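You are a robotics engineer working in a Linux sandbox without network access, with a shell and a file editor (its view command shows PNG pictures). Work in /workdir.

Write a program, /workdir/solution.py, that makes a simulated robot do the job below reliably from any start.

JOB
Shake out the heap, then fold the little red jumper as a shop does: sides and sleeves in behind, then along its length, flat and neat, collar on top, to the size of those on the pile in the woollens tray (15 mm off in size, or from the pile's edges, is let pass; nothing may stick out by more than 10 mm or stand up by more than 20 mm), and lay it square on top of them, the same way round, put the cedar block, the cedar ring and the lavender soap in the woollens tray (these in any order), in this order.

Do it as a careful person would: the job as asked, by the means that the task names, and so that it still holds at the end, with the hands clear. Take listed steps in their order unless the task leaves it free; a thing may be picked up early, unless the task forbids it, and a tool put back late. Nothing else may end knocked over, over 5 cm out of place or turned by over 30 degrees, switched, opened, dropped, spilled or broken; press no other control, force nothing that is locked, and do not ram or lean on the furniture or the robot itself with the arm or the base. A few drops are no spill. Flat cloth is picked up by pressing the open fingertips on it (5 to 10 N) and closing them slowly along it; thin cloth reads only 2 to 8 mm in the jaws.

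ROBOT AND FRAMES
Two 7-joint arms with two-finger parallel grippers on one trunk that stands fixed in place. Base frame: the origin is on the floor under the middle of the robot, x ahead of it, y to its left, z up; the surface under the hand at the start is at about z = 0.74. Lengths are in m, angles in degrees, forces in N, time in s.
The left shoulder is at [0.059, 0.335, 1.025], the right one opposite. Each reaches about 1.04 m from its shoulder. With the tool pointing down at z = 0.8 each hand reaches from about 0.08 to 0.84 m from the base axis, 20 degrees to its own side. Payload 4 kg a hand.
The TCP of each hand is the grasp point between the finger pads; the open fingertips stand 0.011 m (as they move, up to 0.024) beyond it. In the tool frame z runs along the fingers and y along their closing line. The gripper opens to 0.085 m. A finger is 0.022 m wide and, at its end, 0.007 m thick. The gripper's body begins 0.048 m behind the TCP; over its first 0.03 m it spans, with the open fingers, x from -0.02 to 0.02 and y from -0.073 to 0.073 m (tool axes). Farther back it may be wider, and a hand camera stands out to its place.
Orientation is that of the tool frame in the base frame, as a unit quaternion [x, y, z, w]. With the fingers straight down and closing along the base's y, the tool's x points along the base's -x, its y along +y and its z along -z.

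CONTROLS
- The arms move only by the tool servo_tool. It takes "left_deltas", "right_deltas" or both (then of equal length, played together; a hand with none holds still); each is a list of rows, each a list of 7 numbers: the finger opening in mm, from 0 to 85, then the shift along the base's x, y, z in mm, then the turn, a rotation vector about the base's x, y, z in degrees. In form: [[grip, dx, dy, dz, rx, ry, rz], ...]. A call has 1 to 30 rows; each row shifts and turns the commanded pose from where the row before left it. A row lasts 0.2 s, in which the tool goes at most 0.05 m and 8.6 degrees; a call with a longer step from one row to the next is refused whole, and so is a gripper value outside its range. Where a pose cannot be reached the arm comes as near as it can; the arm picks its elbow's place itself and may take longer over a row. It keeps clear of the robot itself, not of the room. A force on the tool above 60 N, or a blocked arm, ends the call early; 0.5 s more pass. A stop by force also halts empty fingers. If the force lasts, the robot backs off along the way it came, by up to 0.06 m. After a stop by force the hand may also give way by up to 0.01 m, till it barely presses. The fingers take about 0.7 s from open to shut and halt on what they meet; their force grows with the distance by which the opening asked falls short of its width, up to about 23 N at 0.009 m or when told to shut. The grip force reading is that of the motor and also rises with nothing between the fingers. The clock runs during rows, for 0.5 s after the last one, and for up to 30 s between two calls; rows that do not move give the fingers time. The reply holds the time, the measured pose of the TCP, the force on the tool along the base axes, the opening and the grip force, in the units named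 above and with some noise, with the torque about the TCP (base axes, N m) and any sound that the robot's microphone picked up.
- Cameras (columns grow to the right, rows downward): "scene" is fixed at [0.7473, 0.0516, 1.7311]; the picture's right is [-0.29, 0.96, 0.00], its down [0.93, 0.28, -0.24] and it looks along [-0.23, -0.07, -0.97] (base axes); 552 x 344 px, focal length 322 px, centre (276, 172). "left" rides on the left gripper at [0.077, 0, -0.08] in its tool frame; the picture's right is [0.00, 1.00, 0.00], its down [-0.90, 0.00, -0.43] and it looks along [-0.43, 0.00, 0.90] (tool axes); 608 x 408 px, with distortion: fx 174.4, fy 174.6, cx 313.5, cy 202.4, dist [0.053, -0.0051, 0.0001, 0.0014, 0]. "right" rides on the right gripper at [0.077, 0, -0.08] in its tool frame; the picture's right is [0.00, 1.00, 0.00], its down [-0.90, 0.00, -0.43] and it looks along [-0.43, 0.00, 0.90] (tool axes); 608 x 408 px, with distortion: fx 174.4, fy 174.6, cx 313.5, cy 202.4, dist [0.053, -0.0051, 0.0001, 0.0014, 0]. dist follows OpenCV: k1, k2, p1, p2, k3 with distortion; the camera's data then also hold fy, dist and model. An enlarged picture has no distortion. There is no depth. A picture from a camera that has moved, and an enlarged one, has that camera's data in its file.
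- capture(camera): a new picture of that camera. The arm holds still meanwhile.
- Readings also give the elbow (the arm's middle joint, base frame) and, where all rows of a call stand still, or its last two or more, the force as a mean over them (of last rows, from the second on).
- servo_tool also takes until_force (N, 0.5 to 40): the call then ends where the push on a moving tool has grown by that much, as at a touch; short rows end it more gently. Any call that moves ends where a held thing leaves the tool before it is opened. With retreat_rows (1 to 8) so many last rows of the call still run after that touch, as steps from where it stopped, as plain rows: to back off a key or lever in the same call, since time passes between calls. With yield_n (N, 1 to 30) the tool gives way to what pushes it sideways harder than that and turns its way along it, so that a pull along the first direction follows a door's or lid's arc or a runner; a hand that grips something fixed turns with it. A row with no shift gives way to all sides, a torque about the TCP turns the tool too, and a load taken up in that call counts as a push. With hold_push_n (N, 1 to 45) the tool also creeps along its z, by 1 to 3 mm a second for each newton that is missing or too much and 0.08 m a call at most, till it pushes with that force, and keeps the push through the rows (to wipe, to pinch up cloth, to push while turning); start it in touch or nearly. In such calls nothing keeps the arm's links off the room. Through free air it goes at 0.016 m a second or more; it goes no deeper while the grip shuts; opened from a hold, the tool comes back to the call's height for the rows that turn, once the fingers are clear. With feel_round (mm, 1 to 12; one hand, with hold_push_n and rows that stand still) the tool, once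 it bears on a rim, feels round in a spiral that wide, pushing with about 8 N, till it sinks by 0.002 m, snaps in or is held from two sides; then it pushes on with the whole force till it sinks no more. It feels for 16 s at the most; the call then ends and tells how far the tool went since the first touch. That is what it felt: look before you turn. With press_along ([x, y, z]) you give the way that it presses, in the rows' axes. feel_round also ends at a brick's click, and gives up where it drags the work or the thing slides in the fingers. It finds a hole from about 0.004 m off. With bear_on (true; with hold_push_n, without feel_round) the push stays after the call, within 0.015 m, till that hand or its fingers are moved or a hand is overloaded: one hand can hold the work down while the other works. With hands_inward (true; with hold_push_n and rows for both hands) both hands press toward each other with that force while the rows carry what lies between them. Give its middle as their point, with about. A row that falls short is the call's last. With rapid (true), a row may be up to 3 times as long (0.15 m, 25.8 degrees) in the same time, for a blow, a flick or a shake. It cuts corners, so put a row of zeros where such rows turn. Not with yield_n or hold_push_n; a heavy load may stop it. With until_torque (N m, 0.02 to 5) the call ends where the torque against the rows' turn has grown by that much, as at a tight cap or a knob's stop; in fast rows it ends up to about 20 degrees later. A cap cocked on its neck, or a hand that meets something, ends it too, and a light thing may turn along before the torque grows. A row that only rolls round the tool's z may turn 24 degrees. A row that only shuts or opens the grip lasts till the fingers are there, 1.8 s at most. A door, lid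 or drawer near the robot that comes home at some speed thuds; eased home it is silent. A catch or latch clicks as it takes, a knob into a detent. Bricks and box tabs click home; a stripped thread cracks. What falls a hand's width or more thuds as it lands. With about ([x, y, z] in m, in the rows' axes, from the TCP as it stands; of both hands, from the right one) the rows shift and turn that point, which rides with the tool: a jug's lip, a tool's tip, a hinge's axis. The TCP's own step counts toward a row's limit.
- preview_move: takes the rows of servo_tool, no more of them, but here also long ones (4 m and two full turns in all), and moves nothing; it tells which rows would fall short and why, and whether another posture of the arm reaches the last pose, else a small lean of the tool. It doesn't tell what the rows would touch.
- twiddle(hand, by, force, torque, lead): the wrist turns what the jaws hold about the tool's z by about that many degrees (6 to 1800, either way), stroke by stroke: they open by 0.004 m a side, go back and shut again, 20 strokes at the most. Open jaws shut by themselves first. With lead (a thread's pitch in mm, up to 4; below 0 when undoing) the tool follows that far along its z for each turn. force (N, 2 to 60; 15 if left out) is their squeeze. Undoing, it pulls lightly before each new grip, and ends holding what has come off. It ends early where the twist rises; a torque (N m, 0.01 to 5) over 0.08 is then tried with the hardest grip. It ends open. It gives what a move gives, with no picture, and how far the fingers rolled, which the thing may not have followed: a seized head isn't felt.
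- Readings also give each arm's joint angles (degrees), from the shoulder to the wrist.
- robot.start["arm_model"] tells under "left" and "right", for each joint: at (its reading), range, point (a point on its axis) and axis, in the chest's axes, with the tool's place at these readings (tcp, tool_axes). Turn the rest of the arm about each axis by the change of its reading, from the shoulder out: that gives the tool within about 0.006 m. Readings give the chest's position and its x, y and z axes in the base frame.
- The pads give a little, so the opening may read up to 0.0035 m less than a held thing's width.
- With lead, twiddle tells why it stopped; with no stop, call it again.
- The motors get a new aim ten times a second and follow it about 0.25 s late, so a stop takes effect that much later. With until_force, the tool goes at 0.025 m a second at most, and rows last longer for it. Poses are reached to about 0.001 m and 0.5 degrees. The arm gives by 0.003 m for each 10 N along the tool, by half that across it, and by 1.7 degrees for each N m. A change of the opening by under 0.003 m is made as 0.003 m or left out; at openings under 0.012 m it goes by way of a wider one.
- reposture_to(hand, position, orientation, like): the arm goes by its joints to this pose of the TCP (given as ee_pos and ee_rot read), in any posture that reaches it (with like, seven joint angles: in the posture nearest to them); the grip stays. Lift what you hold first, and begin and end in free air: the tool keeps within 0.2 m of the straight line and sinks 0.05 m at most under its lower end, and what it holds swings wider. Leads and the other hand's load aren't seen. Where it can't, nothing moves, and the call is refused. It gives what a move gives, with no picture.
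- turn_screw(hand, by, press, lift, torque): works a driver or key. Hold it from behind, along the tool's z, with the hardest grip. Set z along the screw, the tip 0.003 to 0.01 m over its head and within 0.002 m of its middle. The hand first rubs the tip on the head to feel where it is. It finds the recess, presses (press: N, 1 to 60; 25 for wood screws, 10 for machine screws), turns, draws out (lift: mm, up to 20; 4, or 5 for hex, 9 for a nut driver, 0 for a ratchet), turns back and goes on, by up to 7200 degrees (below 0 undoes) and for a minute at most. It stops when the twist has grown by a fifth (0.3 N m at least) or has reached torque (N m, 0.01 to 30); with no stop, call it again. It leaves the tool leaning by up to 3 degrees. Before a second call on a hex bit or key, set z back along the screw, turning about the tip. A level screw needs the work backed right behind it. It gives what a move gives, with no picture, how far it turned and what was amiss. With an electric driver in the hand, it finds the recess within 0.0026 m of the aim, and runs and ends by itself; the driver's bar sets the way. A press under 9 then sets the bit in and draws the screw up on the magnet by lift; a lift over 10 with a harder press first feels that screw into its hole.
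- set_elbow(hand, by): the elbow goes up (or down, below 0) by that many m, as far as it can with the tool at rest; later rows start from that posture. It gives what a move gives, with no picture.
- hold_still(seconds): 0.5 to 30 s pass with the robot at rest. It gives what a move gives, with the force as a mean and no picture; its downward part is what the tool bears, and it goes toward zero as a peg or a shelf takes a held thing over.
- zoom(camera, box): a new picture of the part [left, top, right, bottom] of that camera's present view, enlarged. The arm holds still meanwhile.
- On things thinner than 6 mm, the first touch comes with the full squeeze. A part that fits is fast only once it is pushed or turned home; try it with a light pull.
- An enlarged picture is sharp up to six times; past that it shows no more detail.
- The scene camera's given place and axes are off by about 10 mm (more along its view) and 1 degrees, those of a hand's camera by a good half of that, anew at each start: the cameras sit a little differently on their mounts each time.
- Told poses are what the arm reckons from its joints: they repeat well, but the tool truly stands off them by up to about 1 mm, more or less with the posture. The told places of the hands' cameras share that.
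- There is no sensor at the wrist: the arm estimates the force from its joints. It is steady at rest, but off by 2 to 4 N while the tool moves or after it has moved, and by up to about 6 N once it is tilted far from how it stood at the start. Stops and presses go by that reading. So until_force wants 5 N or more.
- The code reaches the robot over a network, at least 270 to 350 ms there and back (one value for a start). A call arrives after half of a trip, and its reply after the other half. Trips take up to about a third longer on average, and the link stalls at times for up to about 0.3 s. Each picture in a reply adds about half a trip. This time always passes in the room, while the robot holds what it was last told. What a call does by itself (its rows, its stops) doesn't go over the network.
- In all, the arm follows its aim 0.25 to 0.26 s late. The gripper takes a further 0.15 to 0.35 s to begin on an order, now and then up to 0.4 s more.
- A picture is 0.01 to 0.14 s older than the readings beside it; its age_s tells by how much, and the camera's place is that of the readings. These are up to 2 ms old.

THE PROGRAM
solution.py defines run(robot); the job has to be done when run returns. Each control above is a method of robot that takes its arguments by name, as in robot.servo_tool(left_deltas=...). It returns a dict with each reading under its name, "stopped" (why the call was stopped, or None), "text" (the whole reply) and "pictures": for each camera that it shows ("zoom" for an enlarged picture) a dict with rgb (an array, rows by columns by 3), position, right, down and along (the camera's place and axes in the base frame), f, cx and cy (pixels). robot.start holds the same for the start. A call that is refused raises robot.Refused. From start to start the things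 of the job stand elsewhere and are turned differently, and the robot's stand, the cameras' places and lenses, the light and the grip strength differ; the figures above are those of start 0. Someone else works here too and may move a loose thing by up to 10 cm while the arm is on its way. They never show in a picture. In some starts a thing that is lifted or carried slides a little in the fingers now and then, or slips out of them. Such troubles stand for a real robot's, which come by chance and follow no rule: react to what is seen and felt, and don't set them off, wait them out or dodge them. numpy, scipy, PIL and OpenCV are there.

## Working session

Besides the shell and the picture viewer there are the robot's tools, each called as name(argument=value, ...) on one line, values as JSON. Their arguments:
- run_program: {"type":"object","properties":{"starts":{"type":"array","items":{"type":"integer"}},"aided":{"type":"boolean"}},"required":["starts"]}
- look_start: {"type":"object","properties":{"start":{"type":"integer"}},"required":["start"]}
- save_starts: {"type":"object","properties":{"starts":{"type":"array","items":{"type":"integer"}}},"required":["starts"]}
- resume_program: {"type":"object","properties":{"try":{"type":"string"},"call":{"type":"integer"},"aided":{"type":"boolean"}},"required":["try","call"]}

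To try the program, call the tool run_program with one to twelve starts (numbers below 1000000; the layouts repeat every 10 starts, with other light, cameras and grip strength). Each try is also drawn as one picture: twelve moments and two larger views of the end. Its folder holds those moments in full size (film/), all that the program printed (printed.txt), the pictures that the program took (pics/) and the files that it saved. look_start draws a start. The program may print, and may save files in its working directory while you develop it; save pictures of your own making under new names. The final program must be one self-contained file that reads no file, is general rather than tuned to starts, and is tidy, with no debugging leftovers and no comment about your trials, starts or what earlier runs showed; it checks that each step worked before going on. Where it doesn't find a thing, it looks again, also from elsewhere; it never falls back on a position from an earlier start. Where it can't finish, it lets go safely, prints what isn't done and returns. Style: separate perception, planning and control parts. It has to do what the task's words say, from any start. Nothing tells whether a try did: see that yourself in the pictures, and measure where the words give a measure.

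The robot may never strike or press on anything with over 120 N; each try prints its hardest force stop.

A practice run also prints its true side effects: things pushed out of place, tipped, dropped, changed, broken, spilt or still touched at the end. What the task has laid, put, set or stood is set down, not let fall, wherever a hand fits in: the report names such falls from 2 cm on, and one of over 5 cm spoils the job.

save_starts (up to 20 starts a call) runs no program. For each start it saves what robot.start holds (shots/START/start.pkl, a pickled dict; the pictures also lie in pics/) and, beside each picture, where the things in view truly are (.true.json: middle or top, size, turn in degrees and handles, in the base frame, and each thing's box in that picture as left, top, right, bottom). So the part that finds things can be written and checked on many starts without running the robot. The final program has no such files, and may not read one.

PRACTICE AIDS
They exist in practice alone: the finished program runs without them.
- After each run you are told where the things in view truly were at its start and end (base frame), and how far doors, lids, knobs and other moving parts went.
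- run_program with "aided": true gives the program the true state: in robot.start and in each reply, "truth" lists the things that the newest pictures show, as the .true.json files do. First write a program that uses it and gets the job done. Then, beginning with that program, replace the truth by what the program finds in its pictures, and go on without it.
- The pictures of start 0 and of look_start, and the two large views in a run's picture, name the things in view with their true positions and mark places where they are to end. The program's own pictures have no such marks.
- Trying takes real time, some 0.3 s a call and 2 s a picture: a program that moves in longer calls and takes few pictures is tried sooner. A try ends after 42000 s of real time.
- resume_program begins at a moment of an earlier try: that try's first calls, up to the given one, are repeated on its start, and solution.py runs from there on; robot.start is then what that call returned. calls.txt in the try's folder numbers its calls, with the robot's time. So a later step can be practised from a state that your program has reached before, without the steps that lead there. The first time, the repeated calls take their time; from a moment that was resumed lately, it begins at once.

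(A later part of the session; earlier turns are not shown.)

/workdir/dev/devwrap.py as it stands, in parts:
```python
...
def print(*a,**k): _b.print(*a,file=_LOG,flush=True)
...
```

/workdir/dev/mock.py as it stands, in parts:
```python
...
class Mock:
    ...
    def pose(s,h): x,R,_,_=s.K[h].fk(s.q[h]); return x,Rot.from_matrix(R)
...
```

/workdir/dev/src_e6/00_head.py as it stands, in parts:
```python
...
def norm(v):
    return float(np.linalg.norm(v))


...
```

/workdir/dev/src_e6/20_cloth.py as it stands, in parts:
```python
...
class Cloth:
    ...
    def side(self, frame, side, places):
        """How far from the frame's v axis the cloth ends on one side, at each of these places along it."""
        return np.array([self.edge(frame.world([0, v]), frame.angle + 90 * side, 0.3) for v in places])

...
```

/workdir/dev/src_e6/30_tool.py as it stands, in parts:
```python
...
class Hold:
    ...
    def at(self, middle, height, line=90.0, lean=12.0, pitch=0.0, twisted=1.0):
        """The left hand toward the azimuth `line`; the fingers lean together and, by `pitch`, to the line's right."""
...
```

View /tmp/a.png

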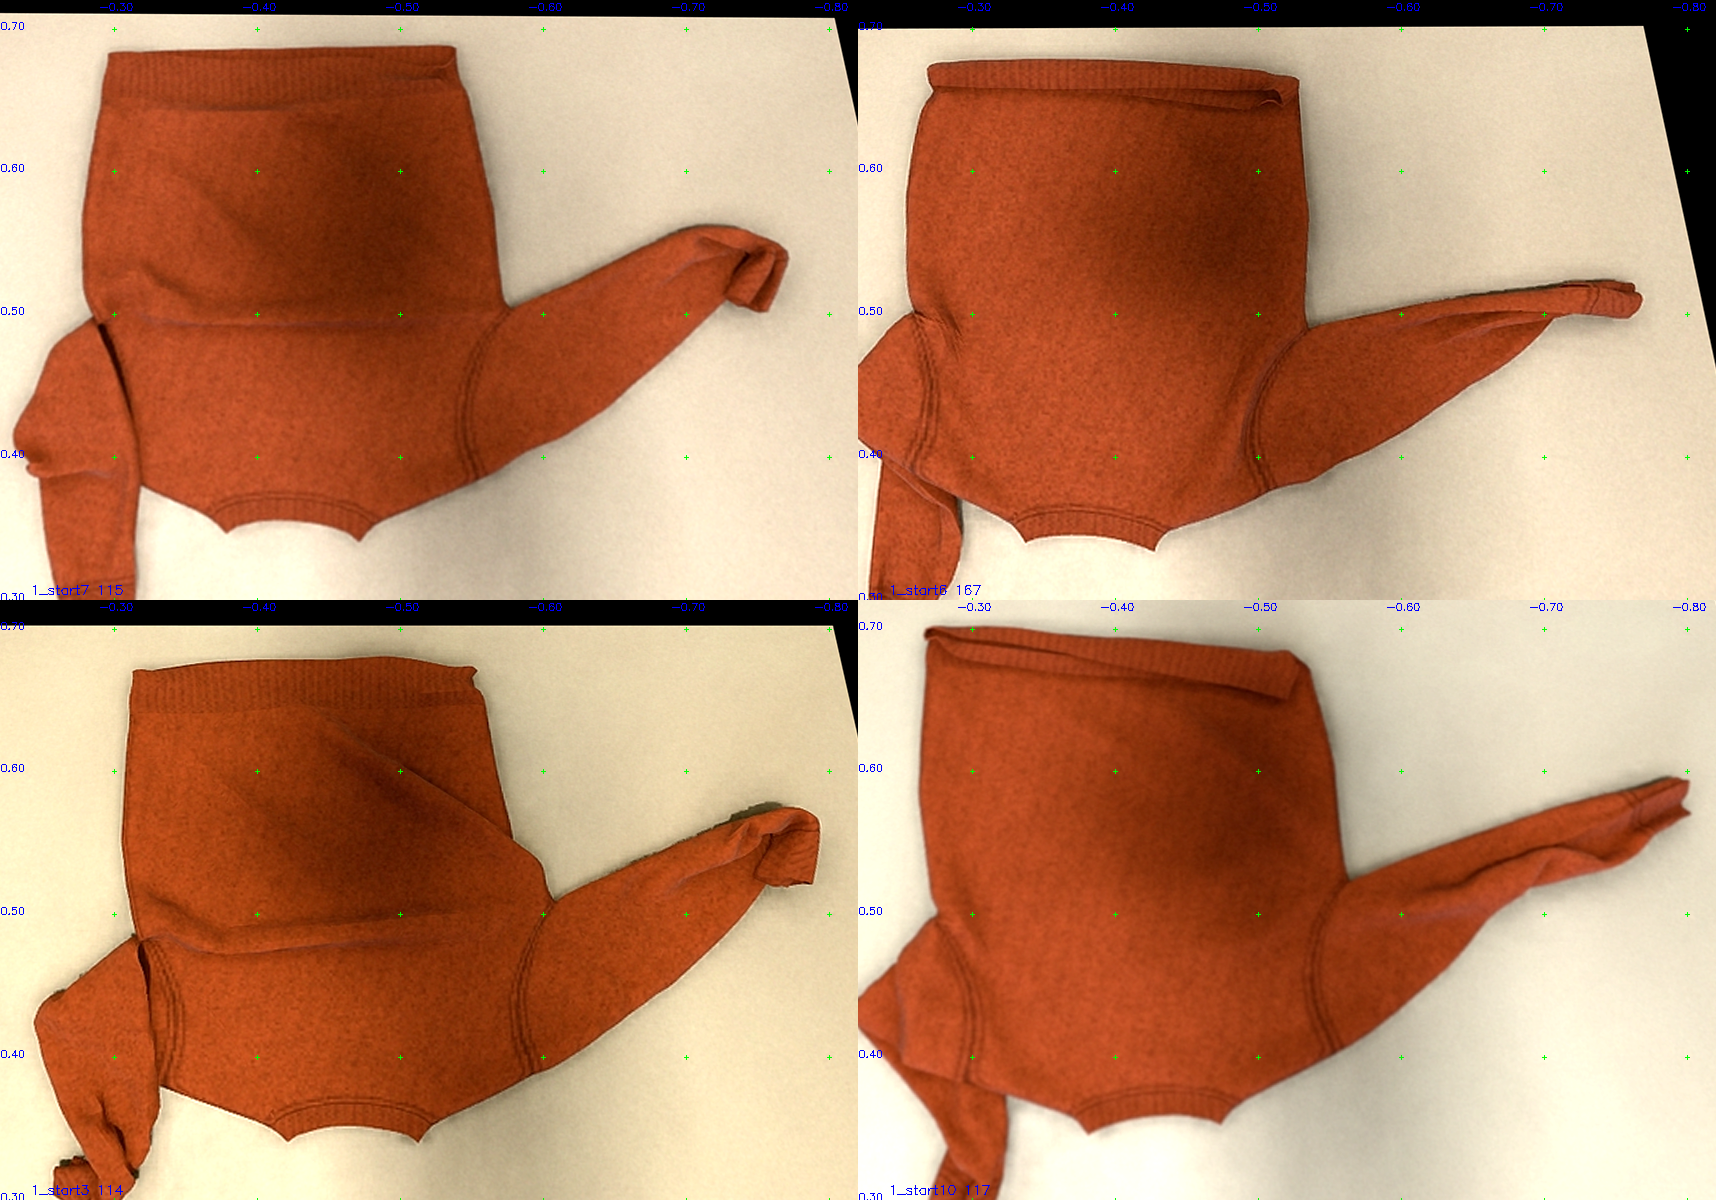

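```bash
mkdir -p /workdir/dev/sim; cd /workdir/dev/sim; cat > jit.py <<'E'
"""Tiny AVX-512 kernel compiler: every value is 4 elements x (x,y,z,w)."""
import ctypes,mmap,struct,numpy as np
RAX,RCX,RDX,RSI,RDI,R8,R9,R10=0,1,2,6,7,8,9,10
def evex(op,mp,pp,reg,vvvv,rm,L=2,k=0,imm=None):
    if isinstance(rm,int): X=rm>>4&1; B=rm>>3&1; tail=bytes([0xC0|(reg&7)<<3|rm&7])
    else:
        base,idx,disp=rm; i=4 if idx is None else idx; X=i>>3&1; B=base>>3&1
        tail=bytes([0x84|(reg&7)<<3,(i&7)<<3|base&7])+struct.pack('<i',disp)
    p0=(~reg>>3&1)<<7|(1-X)<<6|(1-B)<<5|(~reg>>4&1)<<4|mp
    p1=(~vvvv&15)<<3|4|pp; p2=L<<5|(~vvvv>>4&1)<<3|k
    return bytes([0x62,p0,p1,p2,op])+tail+(b'' if imm is None else bytes([imm]))
def ptr(reg,slot): return bytes([0x48|(reg>>3)<<2,0x8B,0x87|(reg&7)<<3])+struct.pack('<i',8*slot)
def idx32(j): return bytes([0x45,0x8B,0x8C,0x10])+struct.pack('<i',4*j)   # mov r9d,[r8+rdx+4j]
def al(shape,dt=np.float32):
    n=int(np.prod(shape))*np.dtype(dt).itemsize; b=np.zeros(n+64,np.uint8); o=-b.ctypes.data%64
    return b[o:o+n].view(dt).reshape(shape)
def func(code,*args):
    buf=mmap.mmap(-1,len(code)+4096,prot=7); buf.write(code)
    f=ctypes.CFUNCTYPE(ctypes.c_int64,*[ctypes.c_int64]*2)(ctypes.addressof(ctypes.c_char.from_buffer(buf))); f.buf=buf; return f
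class Val:
    def __init__(s,K,op,ins,arg=None): s.K=K; s.op=op; s.ins=[K.val(i) for i in ins]; s.arg=arg; K.ops.append(s)
    def _b(op,rev=False): return lambda s,o:Val(s.K,'bin',[o,s] if rev else [s,o],op)
    __add__=__radd__=_b(0x58); __mul__=__rmul__=_b(0x59); __sub__=_b(0x5C); __rsub__=_b(0x5C,1); __truediv__=_b(0x5E); __rtruediv__=_b(0x5E,1); min=_b(0x5D); max=_b(0x5F)
    def __neg__(s): return s*-1.0
    def abs(s): return s.max(-s)
    def sqrt(s): return Val(s.K,'un',[s],(0x51,1,0))
    def rsqrt(s): return Val(s.K,'un',[s],(0x4E,2,1))
    def rcp(s): return Val(s.K,'un',[s],(0x4C,2,1))
    def sw(s,p): return Val(s.K,'perm',[s],sum('xyzw'.index(c)<<2*i for i,c in enumerate(p)))
    def __getitem__(s,i): return s.sw('xyzw'[i]*4)
    def dot(s,o): m=s*o; m=m+m.sw('yxwz'); return m+m.sw('zwxy')
    def cross(s,o): return (s*o.sw('yzxw')-s.sw('yzxw')*o).sw('yzxw')
    def lt(s,o,a,b): return Val(s.K,'sel',[s,o,a,b])      # a where s<o else b
class Kernel:
    def __init__(s): s.ops=[]; s.names=['_c']; s.consts=[]; s.cv=al((64,16))
    def slot(s,n):
        if n not in s.names: s.names.append(n)
        return s.names.index(n)
    def val(s,v):
        if isinstance(v,Val): return v
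        key=tuple(np.broadcast_to(np.float32(v),4).tolist())
        if key not in s.consts: s.cv[len(s.consts)]=key*4; s.consts.append(key)
        return Val(s,'const',[],(0,s.consts.index(key)))
    def par(s,name,i): return Val(s,'const',[],(s.slot(name),i))
    def load(s,n): return Val(s,'load',[],s.slot(n))
    def store(s,n,v): Val(s,'store',[v],s.slot(n))
    def gather(s,n,i): return Val(s,'gather',[],(s.slot(n),s.slot(i)))
    def scatter(s,n,i,v): Val(s,'scatter',[v],(s.slot(n),s.slot(i)))
    def build(s):
        last={}
        for t,o in enumerate(s.ops):
            for i in o.ins: last[id(i)]=t
        free=list(range(31)); T=31; b=b''
        for t,o in enumerate(s.ops):
            r=[i.r for i in o.ins]
            for i in {id(i):i for i in o.ins}.values():
                if last[id(i)]==t: free.append(i.r)
            if o.op not in('store','scatter'): o.r=d=free.pop(0)
            if o.op=='bin': b+=evex(o.arg,1,0,d,r[0],r[1])
            elif o.op=='un': b+=evex(*o.arg,d,0,r[0])
            elif o.op=='perm': b+=evex(4,3,1,d,0,r[0],imm=o.arg)
            elif o.op=='sel': b+=evex(0xC2,1,0,1,r[0],r[1],imm=1)+evex(0x65,2,1,d,r[3],r[2],k=1)
            elif o.op=='const': b+=ptr(RAX,o.arg[0])+evex(0x10,1,0,d,0,(RAX,None,64*o.arg[1]))
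            elif o.op=='load': b+=ptr(RAX,o.arg)+evex(0x10,1,0,d,0,(RAX,RCX,0))
            elif o.op=='store': b+=ptr(RAX,o.arg)+evex(0x11,1,0,r[0],0,(RAX,RCX,0))
            elif o.op=='gather':
                b+=ptr(RAX,o.arg[0])+ptr(R8,o.arg[1])+idx32(0)+evex(0x10,1,0,d,0,(RAX,R9,0),L=0)
                for j in(1,2,3): b+=idx32(j)+evex(0x18,3,1,d,d,(RAX,R9,0),imm=j)
            elif o.op=='scatter':
                b+=ptr(RAX,o.arg[0])+ptr(R8,o.arg[1])
                for j in range(4):
                    b+=idx32(j)+(evex(0x19,3,1,r[0],0,T,imm=j) if j else b'')+evex(0x58,1,0,T,T if j else r[0],(RAX,R9,0),L=0)+evex(0x11,1,0,T,0,(RAX,R9,0),L=0)
            if o.op not in('store','scatter') and id(o) not in last: free.append(d)
        b+=b'\x48\x83\xc1\x40\x48\x83\xc2\x10\x48\xff\xce'
        code=b'\x31\xc9\x31\xd2'+b+b'\x0f\x85'+struct.pack('<i',-len(b)-6)+b'\xc5\xf8\x77\xc3'
        s.f=func(code); s.table=np.zeros(len(s.names),np.int64); s.table[0]=s.cv.ctypes.data; s.tp=s.table.ctypes.data; s.keep={}; return s
    def bind(s,n=None,**a):
        for k,v in a.items():
            if k in s.names: s.table[s.names.index(k)]=v.ctypes.data; s.keep[k]=v
        if n is not None: s.n=(n+3)//4
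        return s
    def __call__(s):
        if s.n: s.f(s.tp,s.n)
def near_kernel():
    """table: 0 verts(n,4: xyz,r2) 1 tris blocks(m/16,4,16: x,y,z,id) 2 out 3 m/16 bytes 4 incr(16 x int) ; returns bytes written/4"""
    b=ptr(R8,0)+ptr(R9,1)+ptr(R10,2)+ptr(RDX,3)+ptr(RAX,4)+evex(0x10,1,0,8,0,(RAX,None,0))+evex(0x57,1,0,9,9,9)
    o=b''.join(evex(0x18,2,1,i,0,(R8,None,4*i)) for i in range(4))+b'\x31\xc9'
    i=b''
    for j in range(3): i+=evex(0x5C,1,0,4+j,j,(R9,RCX,64*j))+evex(0x59,1,0,4+j,4+j,4+j)
    i+=evex(0x58,1,0,4,4,5)+evex(0x58,1,0,4,4,6)+evex(0xC2,1,0,1,4,3,imm=1)
    i+=evex(0xFE,1,1,5,9,(R9,RCX,192))+evex(0x8B,2,1,5,0,6,k=1)+evex(0x11,1,0,6,0,(R10,None,0))
    i+=b'\xc5\xf8\x93\xc1'+b'\xf3\x0f\xb8\xc0'+b'\x4d\x8d\x14\x82'   # kmovw eax,k1; popcnt; lea r10,[r10+rax*4]
    i+=b'\x48\x81\xc1\x00\x01\x00\x00\x48\x39\xd1'; i+=b'\x0f\x82'+struct.pack('<i',-len(i)-6)
    o+=i+evex(0xFE,1,1,9,9,8)+b'\x49\x83\xc0\x10\x48\xff\xce'; o+=b'\x0f\x85'+struct.pack('<i',-len(o)-6)
    return func(b+o+b'\x4c\x89\xd0\xc5\xf8\x77\xc3')
def flush_denormals():
    func(b'\x68\xc0\x9f\x00\x00\x0f\xae\x14\x24\x58\xc3')(0,0)
if __name__=='__main__':
    K=Kernel(); a=K.gather('X','I'); b=K.load('B'); c=a.cross(b)+a.dot(b).sqrt(); K.scatter('F','I',a.lt(0.5,c,-c)); K.build()
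    X=al((8,4)); X[:,:3]=np.random.rand(8,3); B=al((8,4)); B[:,:3]=np.random.rand(8,3); F=al((8,4)); I=np.array([1,1,3,7,0,2,2,5],np.int32)
    K.bind(8,X=X,B=B,F=F,I=I*16)(); G=np.zeros((8,3)); a=X[I,:3]; c=np.cross(a,B[:,:3])+np.sqrt((a*B[:,:3]).sum(1))[:,None]; np.add.at(G,I,np.where(a<.5,c,-c)); print(abs(G-F[:,:3]).max())
    f=near_kernel(); import time
    V=al((2256,4)); V[:,:3]=np.random.rand(2256,3); V[:,3]=.1**2; C=np.random.rand(4512,3).astype(np.float32); Tb=al((282,4,16)); Tb[:,:3]=C.reshape(282,16,3).transpose(0,2,1); Tb.view(np.int32)[:,3]=np.arange(4512).reshape(282,16)
    out=np.zeros(1000000,np.int32); inc=np.full(16,65536,np.int32); tab=np.array([V.ctypes.data,Tb.ctypes.data,out.ctypes.data,282*256,inc.ctypes.data])
    t=time.time(); n=(f(tab.ctypes.data,2256)-out.ctypes.data)//4; print(time.time()-t,n)
    v,tt=np.nonzero(((V[:,None,:3]-C)**2).sum(-1)<V[0,3]); print(len(v),(out[:n]==v*65536+tt).all())
E
python3 jit.py
```

```text
1.1920928955078125e-07
0.0017931461334228516 37567
37567 True
```

```bash
cd /workdir/dev/sim; cat > cloth.py <<'E'
"""Offline two-layer cloth model (explicit, penalty contacts with stick friction)."""
import numpy as np,cv2,copy
from scipy.spatial import Delaunay
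from jit import *
flush_denormals()
TABLE=0.74; O=np.array([0.48,-0.3,TABLE])
PAR=dict(s=0.012,L=0.011,c2=100.,comp=0.5,h=0.0016,mu=0.6,mut=0.55,drag=2.5,taub=0.03,dt=3.2e-4,seam=0.3,kc=1.6e6)
def make_mesh(s):
    segs=[('o',[(0,0),(.1285,0)]),('s',[(.1285,0),(.131,.035),(.145,.10),(.15,.15),(.152,.206)]),('s',[(.152,.206),(.26,.162),(.335,.131),(.357,.12)]),('o',[(.357,.12),(.382,.165)]),
      ('s',[(.382,.165),(.36,.178),(.2,.283),(.128,.316),(.061,.352)]),('s',[(.061,.352),(.047,.369)]),('o',[(.047,.369),(.025,.359),(0,.356)])]
    B=[];sh=[]
    for k,(kind,p) in enumerate(segs):
        p=np.array(p,float); d=np.r_[0,np.cumsum(np.linalg.norm(np.diff(p,axis=0),axis=1))]; n=max(1,round(d[-1]/s)); t=np.linspace(0,d[-1],n+1)
        q=np.c_[np.interp(t,d,p[:,0]),np.interp(t,d,p[:,1])]; B+=list(q[:-1]); sh+=[kind=='s' or (i==0 and k>0) for i in range(n)]
    B.append(q[-1]); sh.append(False); B=np.array(B); sh=np.array(sh)
    B=np.vstack([B,B[-2:0:-1]*[-1,1]]); sh=np.r_[sh,sh[-2:0:-1]]; poly=(B*1000).astype(np.float32)
    dist=lambda P:np.array([cv2.pointPolygonTest(poly,(float(x*1000),float(y*1000)),True) for x,y in P])/1000
    UV=[B[sh]]; side=[np.zeros(sh.sum())]; T=[]; n0=sh.sum(); rng=np.random.default_rng(1)
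    for sd,ang in((1,0.26),(-1,0.79)):
        i,j=np.meshgrid(np.arange(-60,60),np.arange(-60,60)); G=np.c_[(i+j/2).ravel(),(j*.866).ravel()]*s; c,sn=np.cos(ang),np.sin(ang); G=G@np.array([[c,sn],[-sn,c]])
        G=G[(abs(G[:,0])<.4)&(G[:,1]>0)&(G[:,1]<.38)]; G=G[dist(G)>.5*s]; P=np.vstack([B,G])
        for _ in range(12):
            t=Delaunay(P).simplices; t=t[dist(P[t].mean(1))>.08*s]
            e=np.unique(np.sort(np.vstack([t[:,[0,1]],t[:,[1,2]],t[:,[2,0]]]),1),axis=0); d=P[e[:,0]]-P[e[:,1]]; l=np.linalg.norm(d,axis=1); f=(np.maximum(1.15*s-l,0)/l)[:,None]*d*.25
            if _<11: F=np.zeros_like(P); np.add.at(F,e[:,0],f); np.add.at(F,e[:,1],-f); F[:len(B)]=0; Q=P+F; ok=dist(Q)>.55*s; P[ok]=Q[ok]
        own=np.r_[~sh,np.ones(len(G),bool)]; m=np.zeros(len(P),int); m[~own]=np.arange(sh.sum()); m[own]=n0+np.arange(own.sum()); n0+=own.sum()
        UV.append(P[own]); side.append(np.full(own.sum(),sd)); T.append(m[t] if sd>0 else m[t][:,::-1])
    return np.vstack(UV),np.concatenate(side),np.vstack(T),np.r_[np.ones(len(T[0])),-np.ones(len(T[1]))]
def pad(a,w=None,dt=np.float32):
    n=-(-len(a)//4)*4; o=al((n,w) if w else (n,),dt); 
    if w: o[:len(a),:a.shape[1]]=a
    else: o[:len(a)]=a
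    return o
XYZ=(1,1,1,0)
class Cloth:
    def __init__(s,**kw):
        s.p=p=dict(PAR,**kw); s.uv,s.side,s.T,s.tside=make_mesh(p['s']); s.N=N=len(s.uv); T=s.T; uv=s.uv; dt=p['dt']; h=p['h']
        cr=lambda a,b:a[:,0]*b[:,1]-a[:,1]*b[:,0]
        s.A=A=abs(cr(uv[T[:,1]]-uv[T[:,0]],uv[T[:,2]]-uv[T[:,0]]))/2; a0=.866*p['s']**2; s.area=np.bincount(T.ravel(),np.repeat(A,3)/3); m=np.maximum(s.area/a0,.65)
        H={}
        for k,t in enumerate(T):
            for i in range(3): H.setdefault(tuple(sorted((t[i],t[i-1]))),[]).append((t[i-2],k))
        s.E=E=np.array(list(H)); L=np.linalg.norm(uv[E[:,0]]-uv[E[:,1]],axis=1); k=np.full(len(E),.866*p['c2']/a0); kc=k*p['comp']
        s.border=np.array([e for e,o in H.items() if len(o)==1 or s.tside[o[0][1]]!=s.tside[o[1][1]]])
        hs=[(*e,o[0][0],o[1][0],o[0][1],o[1][1]) for e,o in H.items() if len(o)==2]; hs=np.array(hs); same=s.tside[hs[:,4]]==s.tside[hs[:,5]]; sm=hs[~same]; hs=hs[same]
        Bm=9.81*p['L']**3
        if p['seam']:
            sm=sm[sm[:,2]!=sm[:,3]]; E=np.vstack([E,sm[:,2:4]]); L=np.r_[L,np.hypot(np.linalg.norm(uv[sm[:,2]]-uv[sm[:,3]],axis=1),h)]; ks=np.full(len(sm),p['seam']*Bm/a0/a0*3); k=np.r_[k,ks]; kc=np.r_[kc,ks]
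        x0,x1,x2,x3=(uv[hs[:,i]] for i in range(4)); cot=lambda a,b:(a*b).sum(1)/abs(cr(a,b)); e0=x1-x0
        c1,c2,c3,c4=cot(e0,x2-x0),cot(e0,x3-x0),cot(-e0,x2-x1),cot(-e0,x3-x1); Kc=np.c_[c3+c4,c1+c2,-c1-c3,-c2-c4]; w=Bm/(A[hs[:,4]]+A[hs[:,5]])/a0
        w=np.minimum(w,8*np.median(w*(Kc**2).sum(1))/(Kc**2).sum(1))
        n4=-(-N//4)*4; s.a=a={n:al((n4,4)) for n in('X','V','F','Y','YB','PIN','EXT','M')}; a['M'][:N,:3]=1/m[:,None]; I=lambda v:pad(v*16,dt=np.int32)
        K=Kernel(); d=K.gather('Y','I1')-K.gather('Y','I0'); P=K.load('P'); l=(d.dot(d)+1e-14).sqrt(); e=l-P[0]; f=d*(e*e.lt(0.,P[2],P[1])/l); K.scatter('F','I0',f); K.scatter('F','I1',-f)
        s.ke=K.build().bind(len(E),**a,I0=I(E[:,0]),I1=I(E[:,1]),P=pad(np.c_[L,k,kc],4))
        K=Kernel(); C=K.load('C'); P=K.load('P'); y0=K.gather('YB','I0'); c=sum(C[i]*(K.gather('YB',f'I{i}')-y0) for i in(1,2,3)); c=c*(P[0]*(1.-(c.dot(c)*P[1]).min(.8)).rcp())
        for i in range(4): K.scatter('F',f'I{i}',c*C[i])
        s.kb=K.build().bind(len(hs),**a,C=pad(Kc,4),P=pad(np.c_[-w,.19/(e0**2).sum(1)],4),**{f'I{i}':I(hs[:,i]) for i in range(4)})
        def geom(K):
            x=[K.gather('X',f'I{i}') for i in range(4)]; e1=x[2]-x[1]; e2=x[3]-x[1]; q=x[0]-x[1]; n=e1.cross(e2); r=(n.dot(n)+1e-16).rsqrt(); n=n*r; m=q.cross(n)*r
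            b1=-m.dot(e2); b2=m.dot(e1); b0=1.-b1-b2; return n,q.dot(n),b0,b1,b2
        def relv(K,b0,b1,b2): return K.gather('V','I0')-b0*K.gather('V','I1')-b1*K.gather('V','I2')-b2*K.gather('V','I3')
        def friction(K,n,pen,v,S,mu,kn,wt):
            vn=v.dot(n); fn=pen.lt(0.,0.,((pen*kn).min(4500.)-vn*250.).max(0.))*wt; S=S+v*dt; S=S-n*S.dot(n); kt=.4*kn; lim=fn*mu
            S=S*(lim*(S.dot(S)*(kt*kt)+1e-12).rsqrt()).min(1.); ft=S*(-kt)-(v-n*vn)*(60.*wt); ft=ft*(lim*(ft.dot(ft)+1e-12).rsqrt()).min(1.); return n*fn+ft,S
        K=Kernel(); n,d,b0,b1,b2=geom(K); mb=b0.min(b1).min(b2); wt=(mb*4.+.6).max(0.).min(1.); S=K.load('S'); sg=S[3]; sg=mb.lt(-.22,d.lt(0.,-1.,1.),sg); sg=(d*sg).lt(-2.2*h,-sg,sg)
        b0,b1,b2=(b.max(-.2).min(1.2) for b in(b0,b1,b2))
        f,S=friction(K,n*sg,h-d*sg,relv(K,b0,b1,b2),S*XYZ,p['mu'],p['kc']*.5,wt); K.store('S',S+sg*(0,0,0,1)); K.scatter('F','I0',f); f=-f
        for i,b in enumerate((b0,b1,b2),1): K.scatter('F',f'I{i}',f*b)
        s.kc=K.build().bind(0,**a)
        K=Kernel(); n,d,b0,b1,b2=geom(K); mb=b0.min(b1).min(b2); v=relv(K,*(b.max(-.2).min(1.2) for b in(b0,b1,b2))); tr=v.dot(v).sqrt()*.012
        keep=(d.abs()-tr-(h+.0009)).max((-.27-mb)*(.8*p['s'])-tr); K.store('R',keep*(1,0,0,0)+d*(0,1,0,0)); s.kf=K.build().bind(0,**a)
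        s.boxes=[]
        for _ in range(6):
            K=Kernel(); q=K.load('X')-K.par('B',0); ax=[K.par('B',i) for i in(1,2,3)]; loc=ax[0].dot(q)*(1,0,0,0)+ax[1].dot(q)*(0,1,0,0)+ax[2].dot(q)*(0,0,1,0); G=K.par('B',6)
            e=loc.abs()-K.par('B',4); mx=e[0].max(e[1]).max(e[2]); sgn=loc.lt(0.,-1.,1.); o=(e-mx.min(1e-6)+1e-6).max(0.)*sgn*XYZ; r=(o.dot(o)+1e-20).sqrt(); o=o/r; n=ax[0]*o[0]+ax[1]*o[1]+ax[2]*o[2]
            f,S=friction(K,n,G[1]-r-mx.min(0.),K.load('V')-K.par('B',5),K.load('S'),G[0],p['kc'],1.); K.store('S',S); K.store('F',K.load('F')+f)
            B=al((7,4,4)); s.boxes.append(K.build().bind(N,**a,B=B,S=al((n4,4))))
        K=Kernel(); M=K.load('M'); v=K.load('V'); P=K.load('PIN'); v=v*(1-p['drag']*dt)+(K.load('F')*M+K.load('EXT'))*dt; v=v*(3.*(v.dot(v)+1e-9).rsqrt()).min(1.); v=P[3].lt(.5,v,P*XYZ); x=K.load('X')+v*dt
        K.store('V',v); K.store('X',x); K.store('Y',x+v*2.5e-4); K.store('YB',x+v*p['taub']); K.store('F',K.val(0.)); s.ki=K.build().bind(N,**a)
        s.near=near_kernel(); nt=-(-len(T)//16); s.Tb=al((nt,4,16)); s.Tb[:]=9; s.Tb.view(np.int32)[:,3]=np.arange(nt*16).reshape(nt,16); s.Q=al((N,4)); s.out=np.zeros(3000000,np.int32); s.inc=np.full(16,65536,np.int32)
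        s.tab=np.array([s.Q.ctypes.data,s.Tb.ctypes.data,s.out.ctypes.data,nt*256,s.inc.ctypes.data]); s.T16=[np.ascontiguousarray(T[:,i]*16,np.int32) for i in range(3)]; s.R=al((400000,4)); s.C=np.full((nt*16,3),9,np.float32)
        s.box(0,O-[0,0,.1],np.eye(3),[2,2,.1],mu=p['mut'],r=h/2); s.active=[0]; s.floor=None; s.place([.685,-.4],180)
    def box(s,i,c,axes,half,v=(0,0,0),mu=.5,r=.003):
        B=s.boxes[i].keep['B']; B[:,:,:3]=np.array([np.asarray(c)-O,*axes,half,v,[mu,r,0]])[:,None]
    def pile(s,xy,ang):
        c,n=np.cos(np.radians(ang)),np.sin(np.radians(ang)); ax=np.array([[c,n,0],[-n,c,0],[0,0,1]]); s.box(1,[*xy,TABLE],ax,[.079,.079,.044],mu=s.p['mu'],r=.012+s.p['h']/2); s.active=sorted({*s.active,1}); s.floor=(np.array(xy),ax[:2,:2])
    def ground(s,xy): return TABLE+(.056 if s.floor is not None and abs(s.floor[1]@(xy[:2]-s.floor[0])).max()<.088 else 0)
    @property
    def x(s): return s.a['X'][:s.N,:3]+O
    def setx(s,x):
        for n in('X','Y','YB'): s.a[n][:s.N,:3]=x-O
        for n in('V','F','PIN'): s.a[n][:]=0
        for b in s.boxes: b.keep['S'][:]=0
        s.a['EXT'][:]=0; s.a['EXT'][:s.N,2]=-9.81; s.keys=np.zeros(1,np.int32)-1; s.S=al((4,4))
    def place(s,xy,ang,front_up=False):
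        c,n=np.cos(np.radians(ang)),np.sin(np.radians(ang)); u=s.uv*[(-1 if front_up else 1),1]; h=s.p['h']
        s.setx(np.c_[np.array(xy)+u@np.array([[-n,c],[c,n]]),TABLE+h+s.side*h/2*(1 if front_up else -1)])
    def rebuild(s):
        X=s.a['X']; T=s.T; s.C[:len(T)]=(X[T[:,0],:3]+X[T[:,1],:3]+X[T[:,2],:3])*(1/3); s.Tb[:,:3]=s.C.reshape(-1,16,3).transpose(0,2,1); s.Q[:]=X[:s.N]; s.Q[:,3]=(.95*s.p['s'])**2
        n=(s.near(s.tab.ctypes.data,s.N)-s.out.ctypes.data)//4; key=s.out[:n]; v=(key>>16)<<4; t=key&65535; I=[v]+[c[t] for c in s.T16]
        ok=np.flatnonzero((I[1]!=v)&(I[2]!=v)&(I[3]!=v)); ok=np.r_[ok,ok[-1:].repeat(-len(ok)%4)]; I=[i[ok] for i in I]; key=key[ok]; n=len(ok)
        s.kf.bind(n,R=s.R,**{f'I{i}':I[i] for i in range(4)})(); ok=np.flatnonzero(s.R[:n,0]<0); ok=ok[:len(ok)//4*4]; key=key[ok]
        S=al((len(ok)+4,4)); S[:len(ok),3]=np.where(s.R[ok,1]<0,-1,1); j=np.minimum(np.searchsorted(s.keys,key),len(s.keys)-1); hit=np.flatnonzero(s.keys[j]==key); S[hit]=s.S[j[hit]]
        s.S=S; s.keys=key if len(key) else s.keys[:1]; s.kc.bind(len(ok),S=S,**{f'I{i}':I[i][ok] for i in range(4)})
    BATCH=.0125
    def batch(s):
        s.rebuild(); ks=[(k.f,k.tp,k.n) for k in [s.ke,s.kb,s.kc]+[s.boxes[i] for i in s.active]+[s.ki] if k.n]
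        for _ in range(round(s.BATCH/s.p['dt'])):
            for f,t,n in ks: f(t,n)
    def speed(s): return float(np.percentile(np.linalg.norm(s.a['V'][:s.N],axis=1),99))
    def raster(s,P,shape,x=None):
        """P: (N,3) pixel x, pixel y, nearness (m).  Returns triangle ids (-1 none) and nearness."""
        t=P[s.T]; lo=np.floor(t[:,:,:2].min(1)).astype(int); n=int(min(40,np.ceil(np.percentile(np.ptp(t[:,:,:2],axis=1).max(1),99.8))+2)); g=np.mgrid[:n,:n].reshape(2,-1).astype(np.float32)
        a=(lo-t[:,0,:2]).astype(np.float32); px=a[:,:1]+g[1]; py=a[:,1:]+g[0]; e1=(t[:,1]-t[:,0]).astype(np.float32); e2=(t[:,2]-t[:,0]).astype(np.float32); det=(e1[:,0]*e2[:,1]-e1[:,1]*e2[:,0]+1e-9)[:,None]
        b1=(px*e2[:,1:2]-py*e2[:,:1])/det; b2=(py*e1[:,:1]-px*e1[:,1:2])/det; k,j=np.nonzero((b1>=-.01)&(b2>=-.01)&(b1+b2<=1.01))
        z=t[k,0,2]+b1[k,j]*e1[k,2]+b2[k,j]*e2[k,2]; c=lo[k,0]+g[1,j].astype(int); r=lo[k,1]+g[0,j].astype(int); ok=(c>=0)&(c<shape[1])&(r>=0)&(r<shape[0])
        Z=np.full(shape[0]*shape[1],-1,np.int64); np.maximum.at(Z,(r*shape[1]+c)[ok],(((z[ok]+5)*1e5).astype(np.int64)<<16)+k[ok]); Z=Z.reshape(shape)
        return np.where(Z<0,-1,Z&65535),np.where(Z<0,np.nan,(Z>>16)/1e5-5)
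    def colours(s,x):
        T=s.T; n=np.cross(x[T[:,1]]-x[T[:,0]],x[T[:,2]]-x[T[:,0]]); n/=np.linalg.norm(n,axis=1)[:,None]+1e-12; n*=np.sign(n[:,2:]); c=s.uv[T].mean(1); u=abs(c[:,0])
        col=np.where(s.tside[:,None]>0,[205,75,40],[190,95,50]).astype(float); col[(c[:,1]<.035)|(u>.35)|(np.hypot(u,(c[:,1]-.37)*np.where(s.tside>0,.9,2))<.06)]*=.78; col[(u>.135)&(c[:,1]>.206-(u-.152)*.45)&(c[:,1]>.11)&(u>.14+.012*(c[:,1]<.22))]*=[1,.75,1.5]
        return col*(.45+.55*np.clip(n@[.3,.35,.89],0,1))[:,None]
    def top(s,box=(.24,.76,-.72,-.1),res=.002,text='',x=None):
        x=s.x if x is None else x; shape=(int((box[1]-box[0])/res),int((box[3]-box[2])/res)); ids,z=s.raster(np.c_[(box[3]-x[:,1])/res,(box[1]-x[:,0])/res,x[:,2]],shape); s.z=z; s.ids=ids
        im=np.where(ids[...,None]<0,235,s.colours(x)[ids]); z0=np.nan_to_num(z,nan=TABLE).astype(np.float32); im*=np.clip(1-45*(cv2.dilate(z0,np.ones((3,3)))-z0-.6*res),.45,1)[...,None]*np.where(ids<0,1,.9+.25*np.clip((z0-np.nanmin(z))/.05,0,1))[...,None]
        im=np.ascontiguousarray(np.clip(im,0,255).astype(np.uint8)[...,::-1])
        for X in np.arange(np.ceil(box[0]*10),box[1]*10)/10:
            for Y in np.arange(np.ceil(box[2]*10),box[3]*10)/10: cv2.drawMarker(im,(int((box[3]-Y)/res),int((box[1]-X)/res)),(0,200,0),0,5)
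        if s.floor is not None: cv2.polylines(im,[np.array([[(box[3]-q[1])/res,(box[1]-q[0])/res] for q in s.floor[0]+np.array([[1,1],[1,-1],[-1,-1],[-1,1]])*.092@s.floor[1]],np.int32)],True,(255,80,0))
        cv2.putText(im,f'{text} z{1000*(x[:,2].max()-TABLE):.0f}',(3,shape[0]-5),0,.42,(200,0,0),1); return im
def tip_reach(w): return float(np.interp(w,[0,20,40,60,85],[.0237,.0237,.0221,.0186,.0105]))
class Hands:
    """Kinematic pinch: what lies under or is met by the closing fingers goes with them."""
    def __init__(s,c,poses):
        s.c=c; s.pose=dict(poses); s.w={h:85. for h in poses}; s.got={h:None for h in poses}; s.off={h:False for h in poses}; s.awake=0.; s.asleep=False; s.calm=0; s.prev={}
    def holds(s,h): return s.got[h] is not None and len(s.got[h]['i'])>0
    def row(s,goals,dur=.2):
        from scipy.spatial.transform import Rotation as Rot
        c=s.c; n=max(1,round(dur/c.BATCH)); start=dict(s.pose); x=c.x
        near=[h for h in s.pose if s.got[h] is not None or min(np.linalg.norm(x-p,axis=1).min() for p in(start[h][0],goals.get(h,start[h])[0]))<.085]
        if s.calm>16 and not near:
            for h,g in goals.items(): s.pose[h]=g[:2]; s.w[h]=g[2]; s.off[h]=False
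            return
        turn={h:(goals[h][1]*start[h][1].inv()).as_rotvec() for h in goals}; s.awake+=dur
        for b in range(1,n+1):
            x=c.x; c.active=[i for i in c.active if i<2]; PIN=c.a['PIN']; PIN[:]=0; c.a['EXT'][:c.N,2]=-9.81
            for k,h in enumerate(s.pose):
                w0=s.w[h]
                if h in goals:
                    s.pose[h]=(start[h][0]+(goals[h][0]-start[h][0])*b/n,Rot.from_rotvec(turn[h]*b/n)*start[h][1]); s.w[h]+=np.clip((goals[h][2]-w0)/(n-b+1),-130*c.BATCH,130*c.BATCH)
                if h not in near: s.off[h]=False; s.prev.pop(h,0); continue
                w=s.w[h]/1000; R=s.pose[h][1].as_matrix(); tip=s.pose[h][0]+R[:,2]*tip_reach(s.w[h]); fl=c.ground(tip); low=abs(R[2,:2])@[.011,.007+w/2]*.5
                tip[2]=max(tip[2],fl+c.p['h']+low); q=(x-tip)@R; g=s.got[h]; slab=(abs(q[:,0])<.0145)&(q[:,2]>-.03)&(q[:,2]<.012+2*low)
                if s.w[h]<w0-1e-3 and (g is not None or goals[h][3]):
                    if g is None: g=s.got[h]=dict(i=np.zeros(0,int),q=np.zeros((0,3)),w=np.zeros(0),f=np.zeros((0,3)))
                    new=slab&(abs(q[:,1])<w/2+.011)&((abs(q[:,1])>w/2-.001)&(q[:,2]>-.014)|(w<.003)); new[g['i']]=False; i=np.flatnonzero(new); f=q[i].copy()
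                    if w>=.003: f[:,1]=np.sign(f[:,1])*(np.clip(x[i,2]-fl,.0005,.006)+np.maximum(abs(f[:,1])-w/2-.002,0)*.5); f[:,2]=np.minimum(f[:,2],0)
                    for key,val in(('i',i),('q',q[i]),('w',np.full(len(i),max(w,1e-4))),('f',f)): g[key]=np.concatenate([g[key],val])
                    c.a['EXT'][:c.N,2][slab&(abs(q[:,1])<w/2)]=60
                if g is not None and s.w[h]>w0+1e-3 and w>.008: g=s.got[h]=None; s.off[h]=True
                if g is not None:
                    tg=tip+(g['f']+(g['q']-g['f'])*np.minimum(w/g['w'],1)[:,None])@R.T; tg[:,2]=np.maximum(tg[:,2],fl+c.p['h']/2); PIN[g['i'],:3]=(tg-x[g['i']])/c.BATCH; PIN[g['i'],3]=1; continue
                for j,sg in enumerate((1,-1)):
                    e=q-[0,sg*(w/2+.0035),0]; inside=(abs(e[:,0])<.0145)&(abs(e[:,1])<.008)
                    if s.off[h]:
                        if j==0 and not((abs(q[:,0])<.018)&(abs(q[:,1])<w/2+.014)&(q[:,2]<.005)&(q[:,2]>-.06)).any(): s.off[h]=False
                        break
                    ft=tip+R[:,1]*sg*(w/2+.0035); layers=(np.hypot(*(x[:,:2]-ft[:2]).T)<.012)&(x[:,2]<ft[2]+.015); ft[2]=max(ft[2],fl+c.p['h']*(.6+c.area[layers].sum()/(np.pi*.012**2))+low)
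                    v=(ft-s.prev.get((h,j),ft))/c.BATCH; v*=np.linalg.norm(v)<1; s.prev[h,j]=ft; c.box(2+2*k+j,ft-R[:,2]*.029,R.T,[.0105,.003,.025],v,.8,.004); c.active.append(2+2*k+j)
            c.batch(); s.calm=s.calm+1 if b%4 or c.speed()<.004 else 0
def sheet(ims,cols,out):
    ims=list(ims)
    while len(ims)%cols: ims.append(np.zeros_like(ims[0]))
    cv2.imwrite(out,np.vstack([np.hstack(ims[k:k+cols]) for k in range(0,len(ims),cols)]))
if __name__=='__main__':
    import time; t=time.time(); c=Cloth(); print(c.N,len(c.T),time.time()-t); t=time.time()
    for i in range(40): c.batch()
    print(time.time()-t,c.kc.n*4,c.speed(),c.x[:,2].min(),c.x[:,2].max()); t=time.time(); c.rebuild(); print(time.time()-t)
    cv2.imwrite('/tmp/a.png',c.top((.25,.75,-.85,.05),.001))
E
OMP_NUM_THREADS=1 python3 cloth.py
```

```text
2171 4270 0.3364684581756592
0.286574125289917 6728 7.58700116421096e-06 0.7407643968565389 0.7430615751165897
0.0021512508392333984
```

```bash
cd /workdir; ls; ls dev dev/src dev/sim; wc -l dev/src/*.py dev/*.py dev/sim/*.py
```

```text
dev
pics
runs
shots
solution.py
start0
dev:
build.sh
devwrap.py
dry.py
e1.py
e2.py
e3.py
e4.py
e5.py
e6.py
kin.py
lib0.py
lib1.py
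load.txt
lst.py
m.png
m0.png
m1.png
m2.png
mock.py
mont.py
mounts5.pkl
seq.py
sim
src
src_e5
src_e6
t1.py
t2.py
t3.py
t4.py
t5.py
t6.py
t7.py
tops.py
util.py
var.py

dev/sim:
cloth.py
jit.py

dev/src:
00_head.py
10_camera.py
15_things.py
17_tray.py
20_cloth.py
30_tool.py
35_paths.py
40_grasp.py
50_control.py
60_job.py
    68 dev/src/00_head.py
   101 dev/src/10_camera.py
    90 dev/src/15_things.py
    63 dev/src/17_tray.py
   151 dev/src/20_cloth.py
   162 dev/src/30_tool.py
   135 dev/src/35_paths.py
    54 dev/src/40_grasp.py
   137 dev/src/50_control.py
   242 dev/src/60_job.py
    40 dev/devwrap.py
    44 dev/dry.py
    16 dev/e1.py
    20 dev/e2.py
    49 dev/e3.py
    37 dev/e4.py
    99 dev/e5.py
    98 dev/e6.py
    39 dev/kin.py
    70 dev/lib0.py
   120 dev/lib1.py
    14 dev/lst.py
    56 dev/mock.py
     9 dev/mont.py
    14 dev/seq.py
    14 dev/t1.py
    18 dev/t2.py
    14 dev/t3.py
    11 dev/t4.py
     2 dev/t5.py
    16 dev/t6.py
     5 dev/t7.py
    15 dev/tops.py
    16 dev/util.py
     2 dev/var.py
   179 dev/sim/cloth.py
   106 dev/sim/jit.py
  2326 total
```

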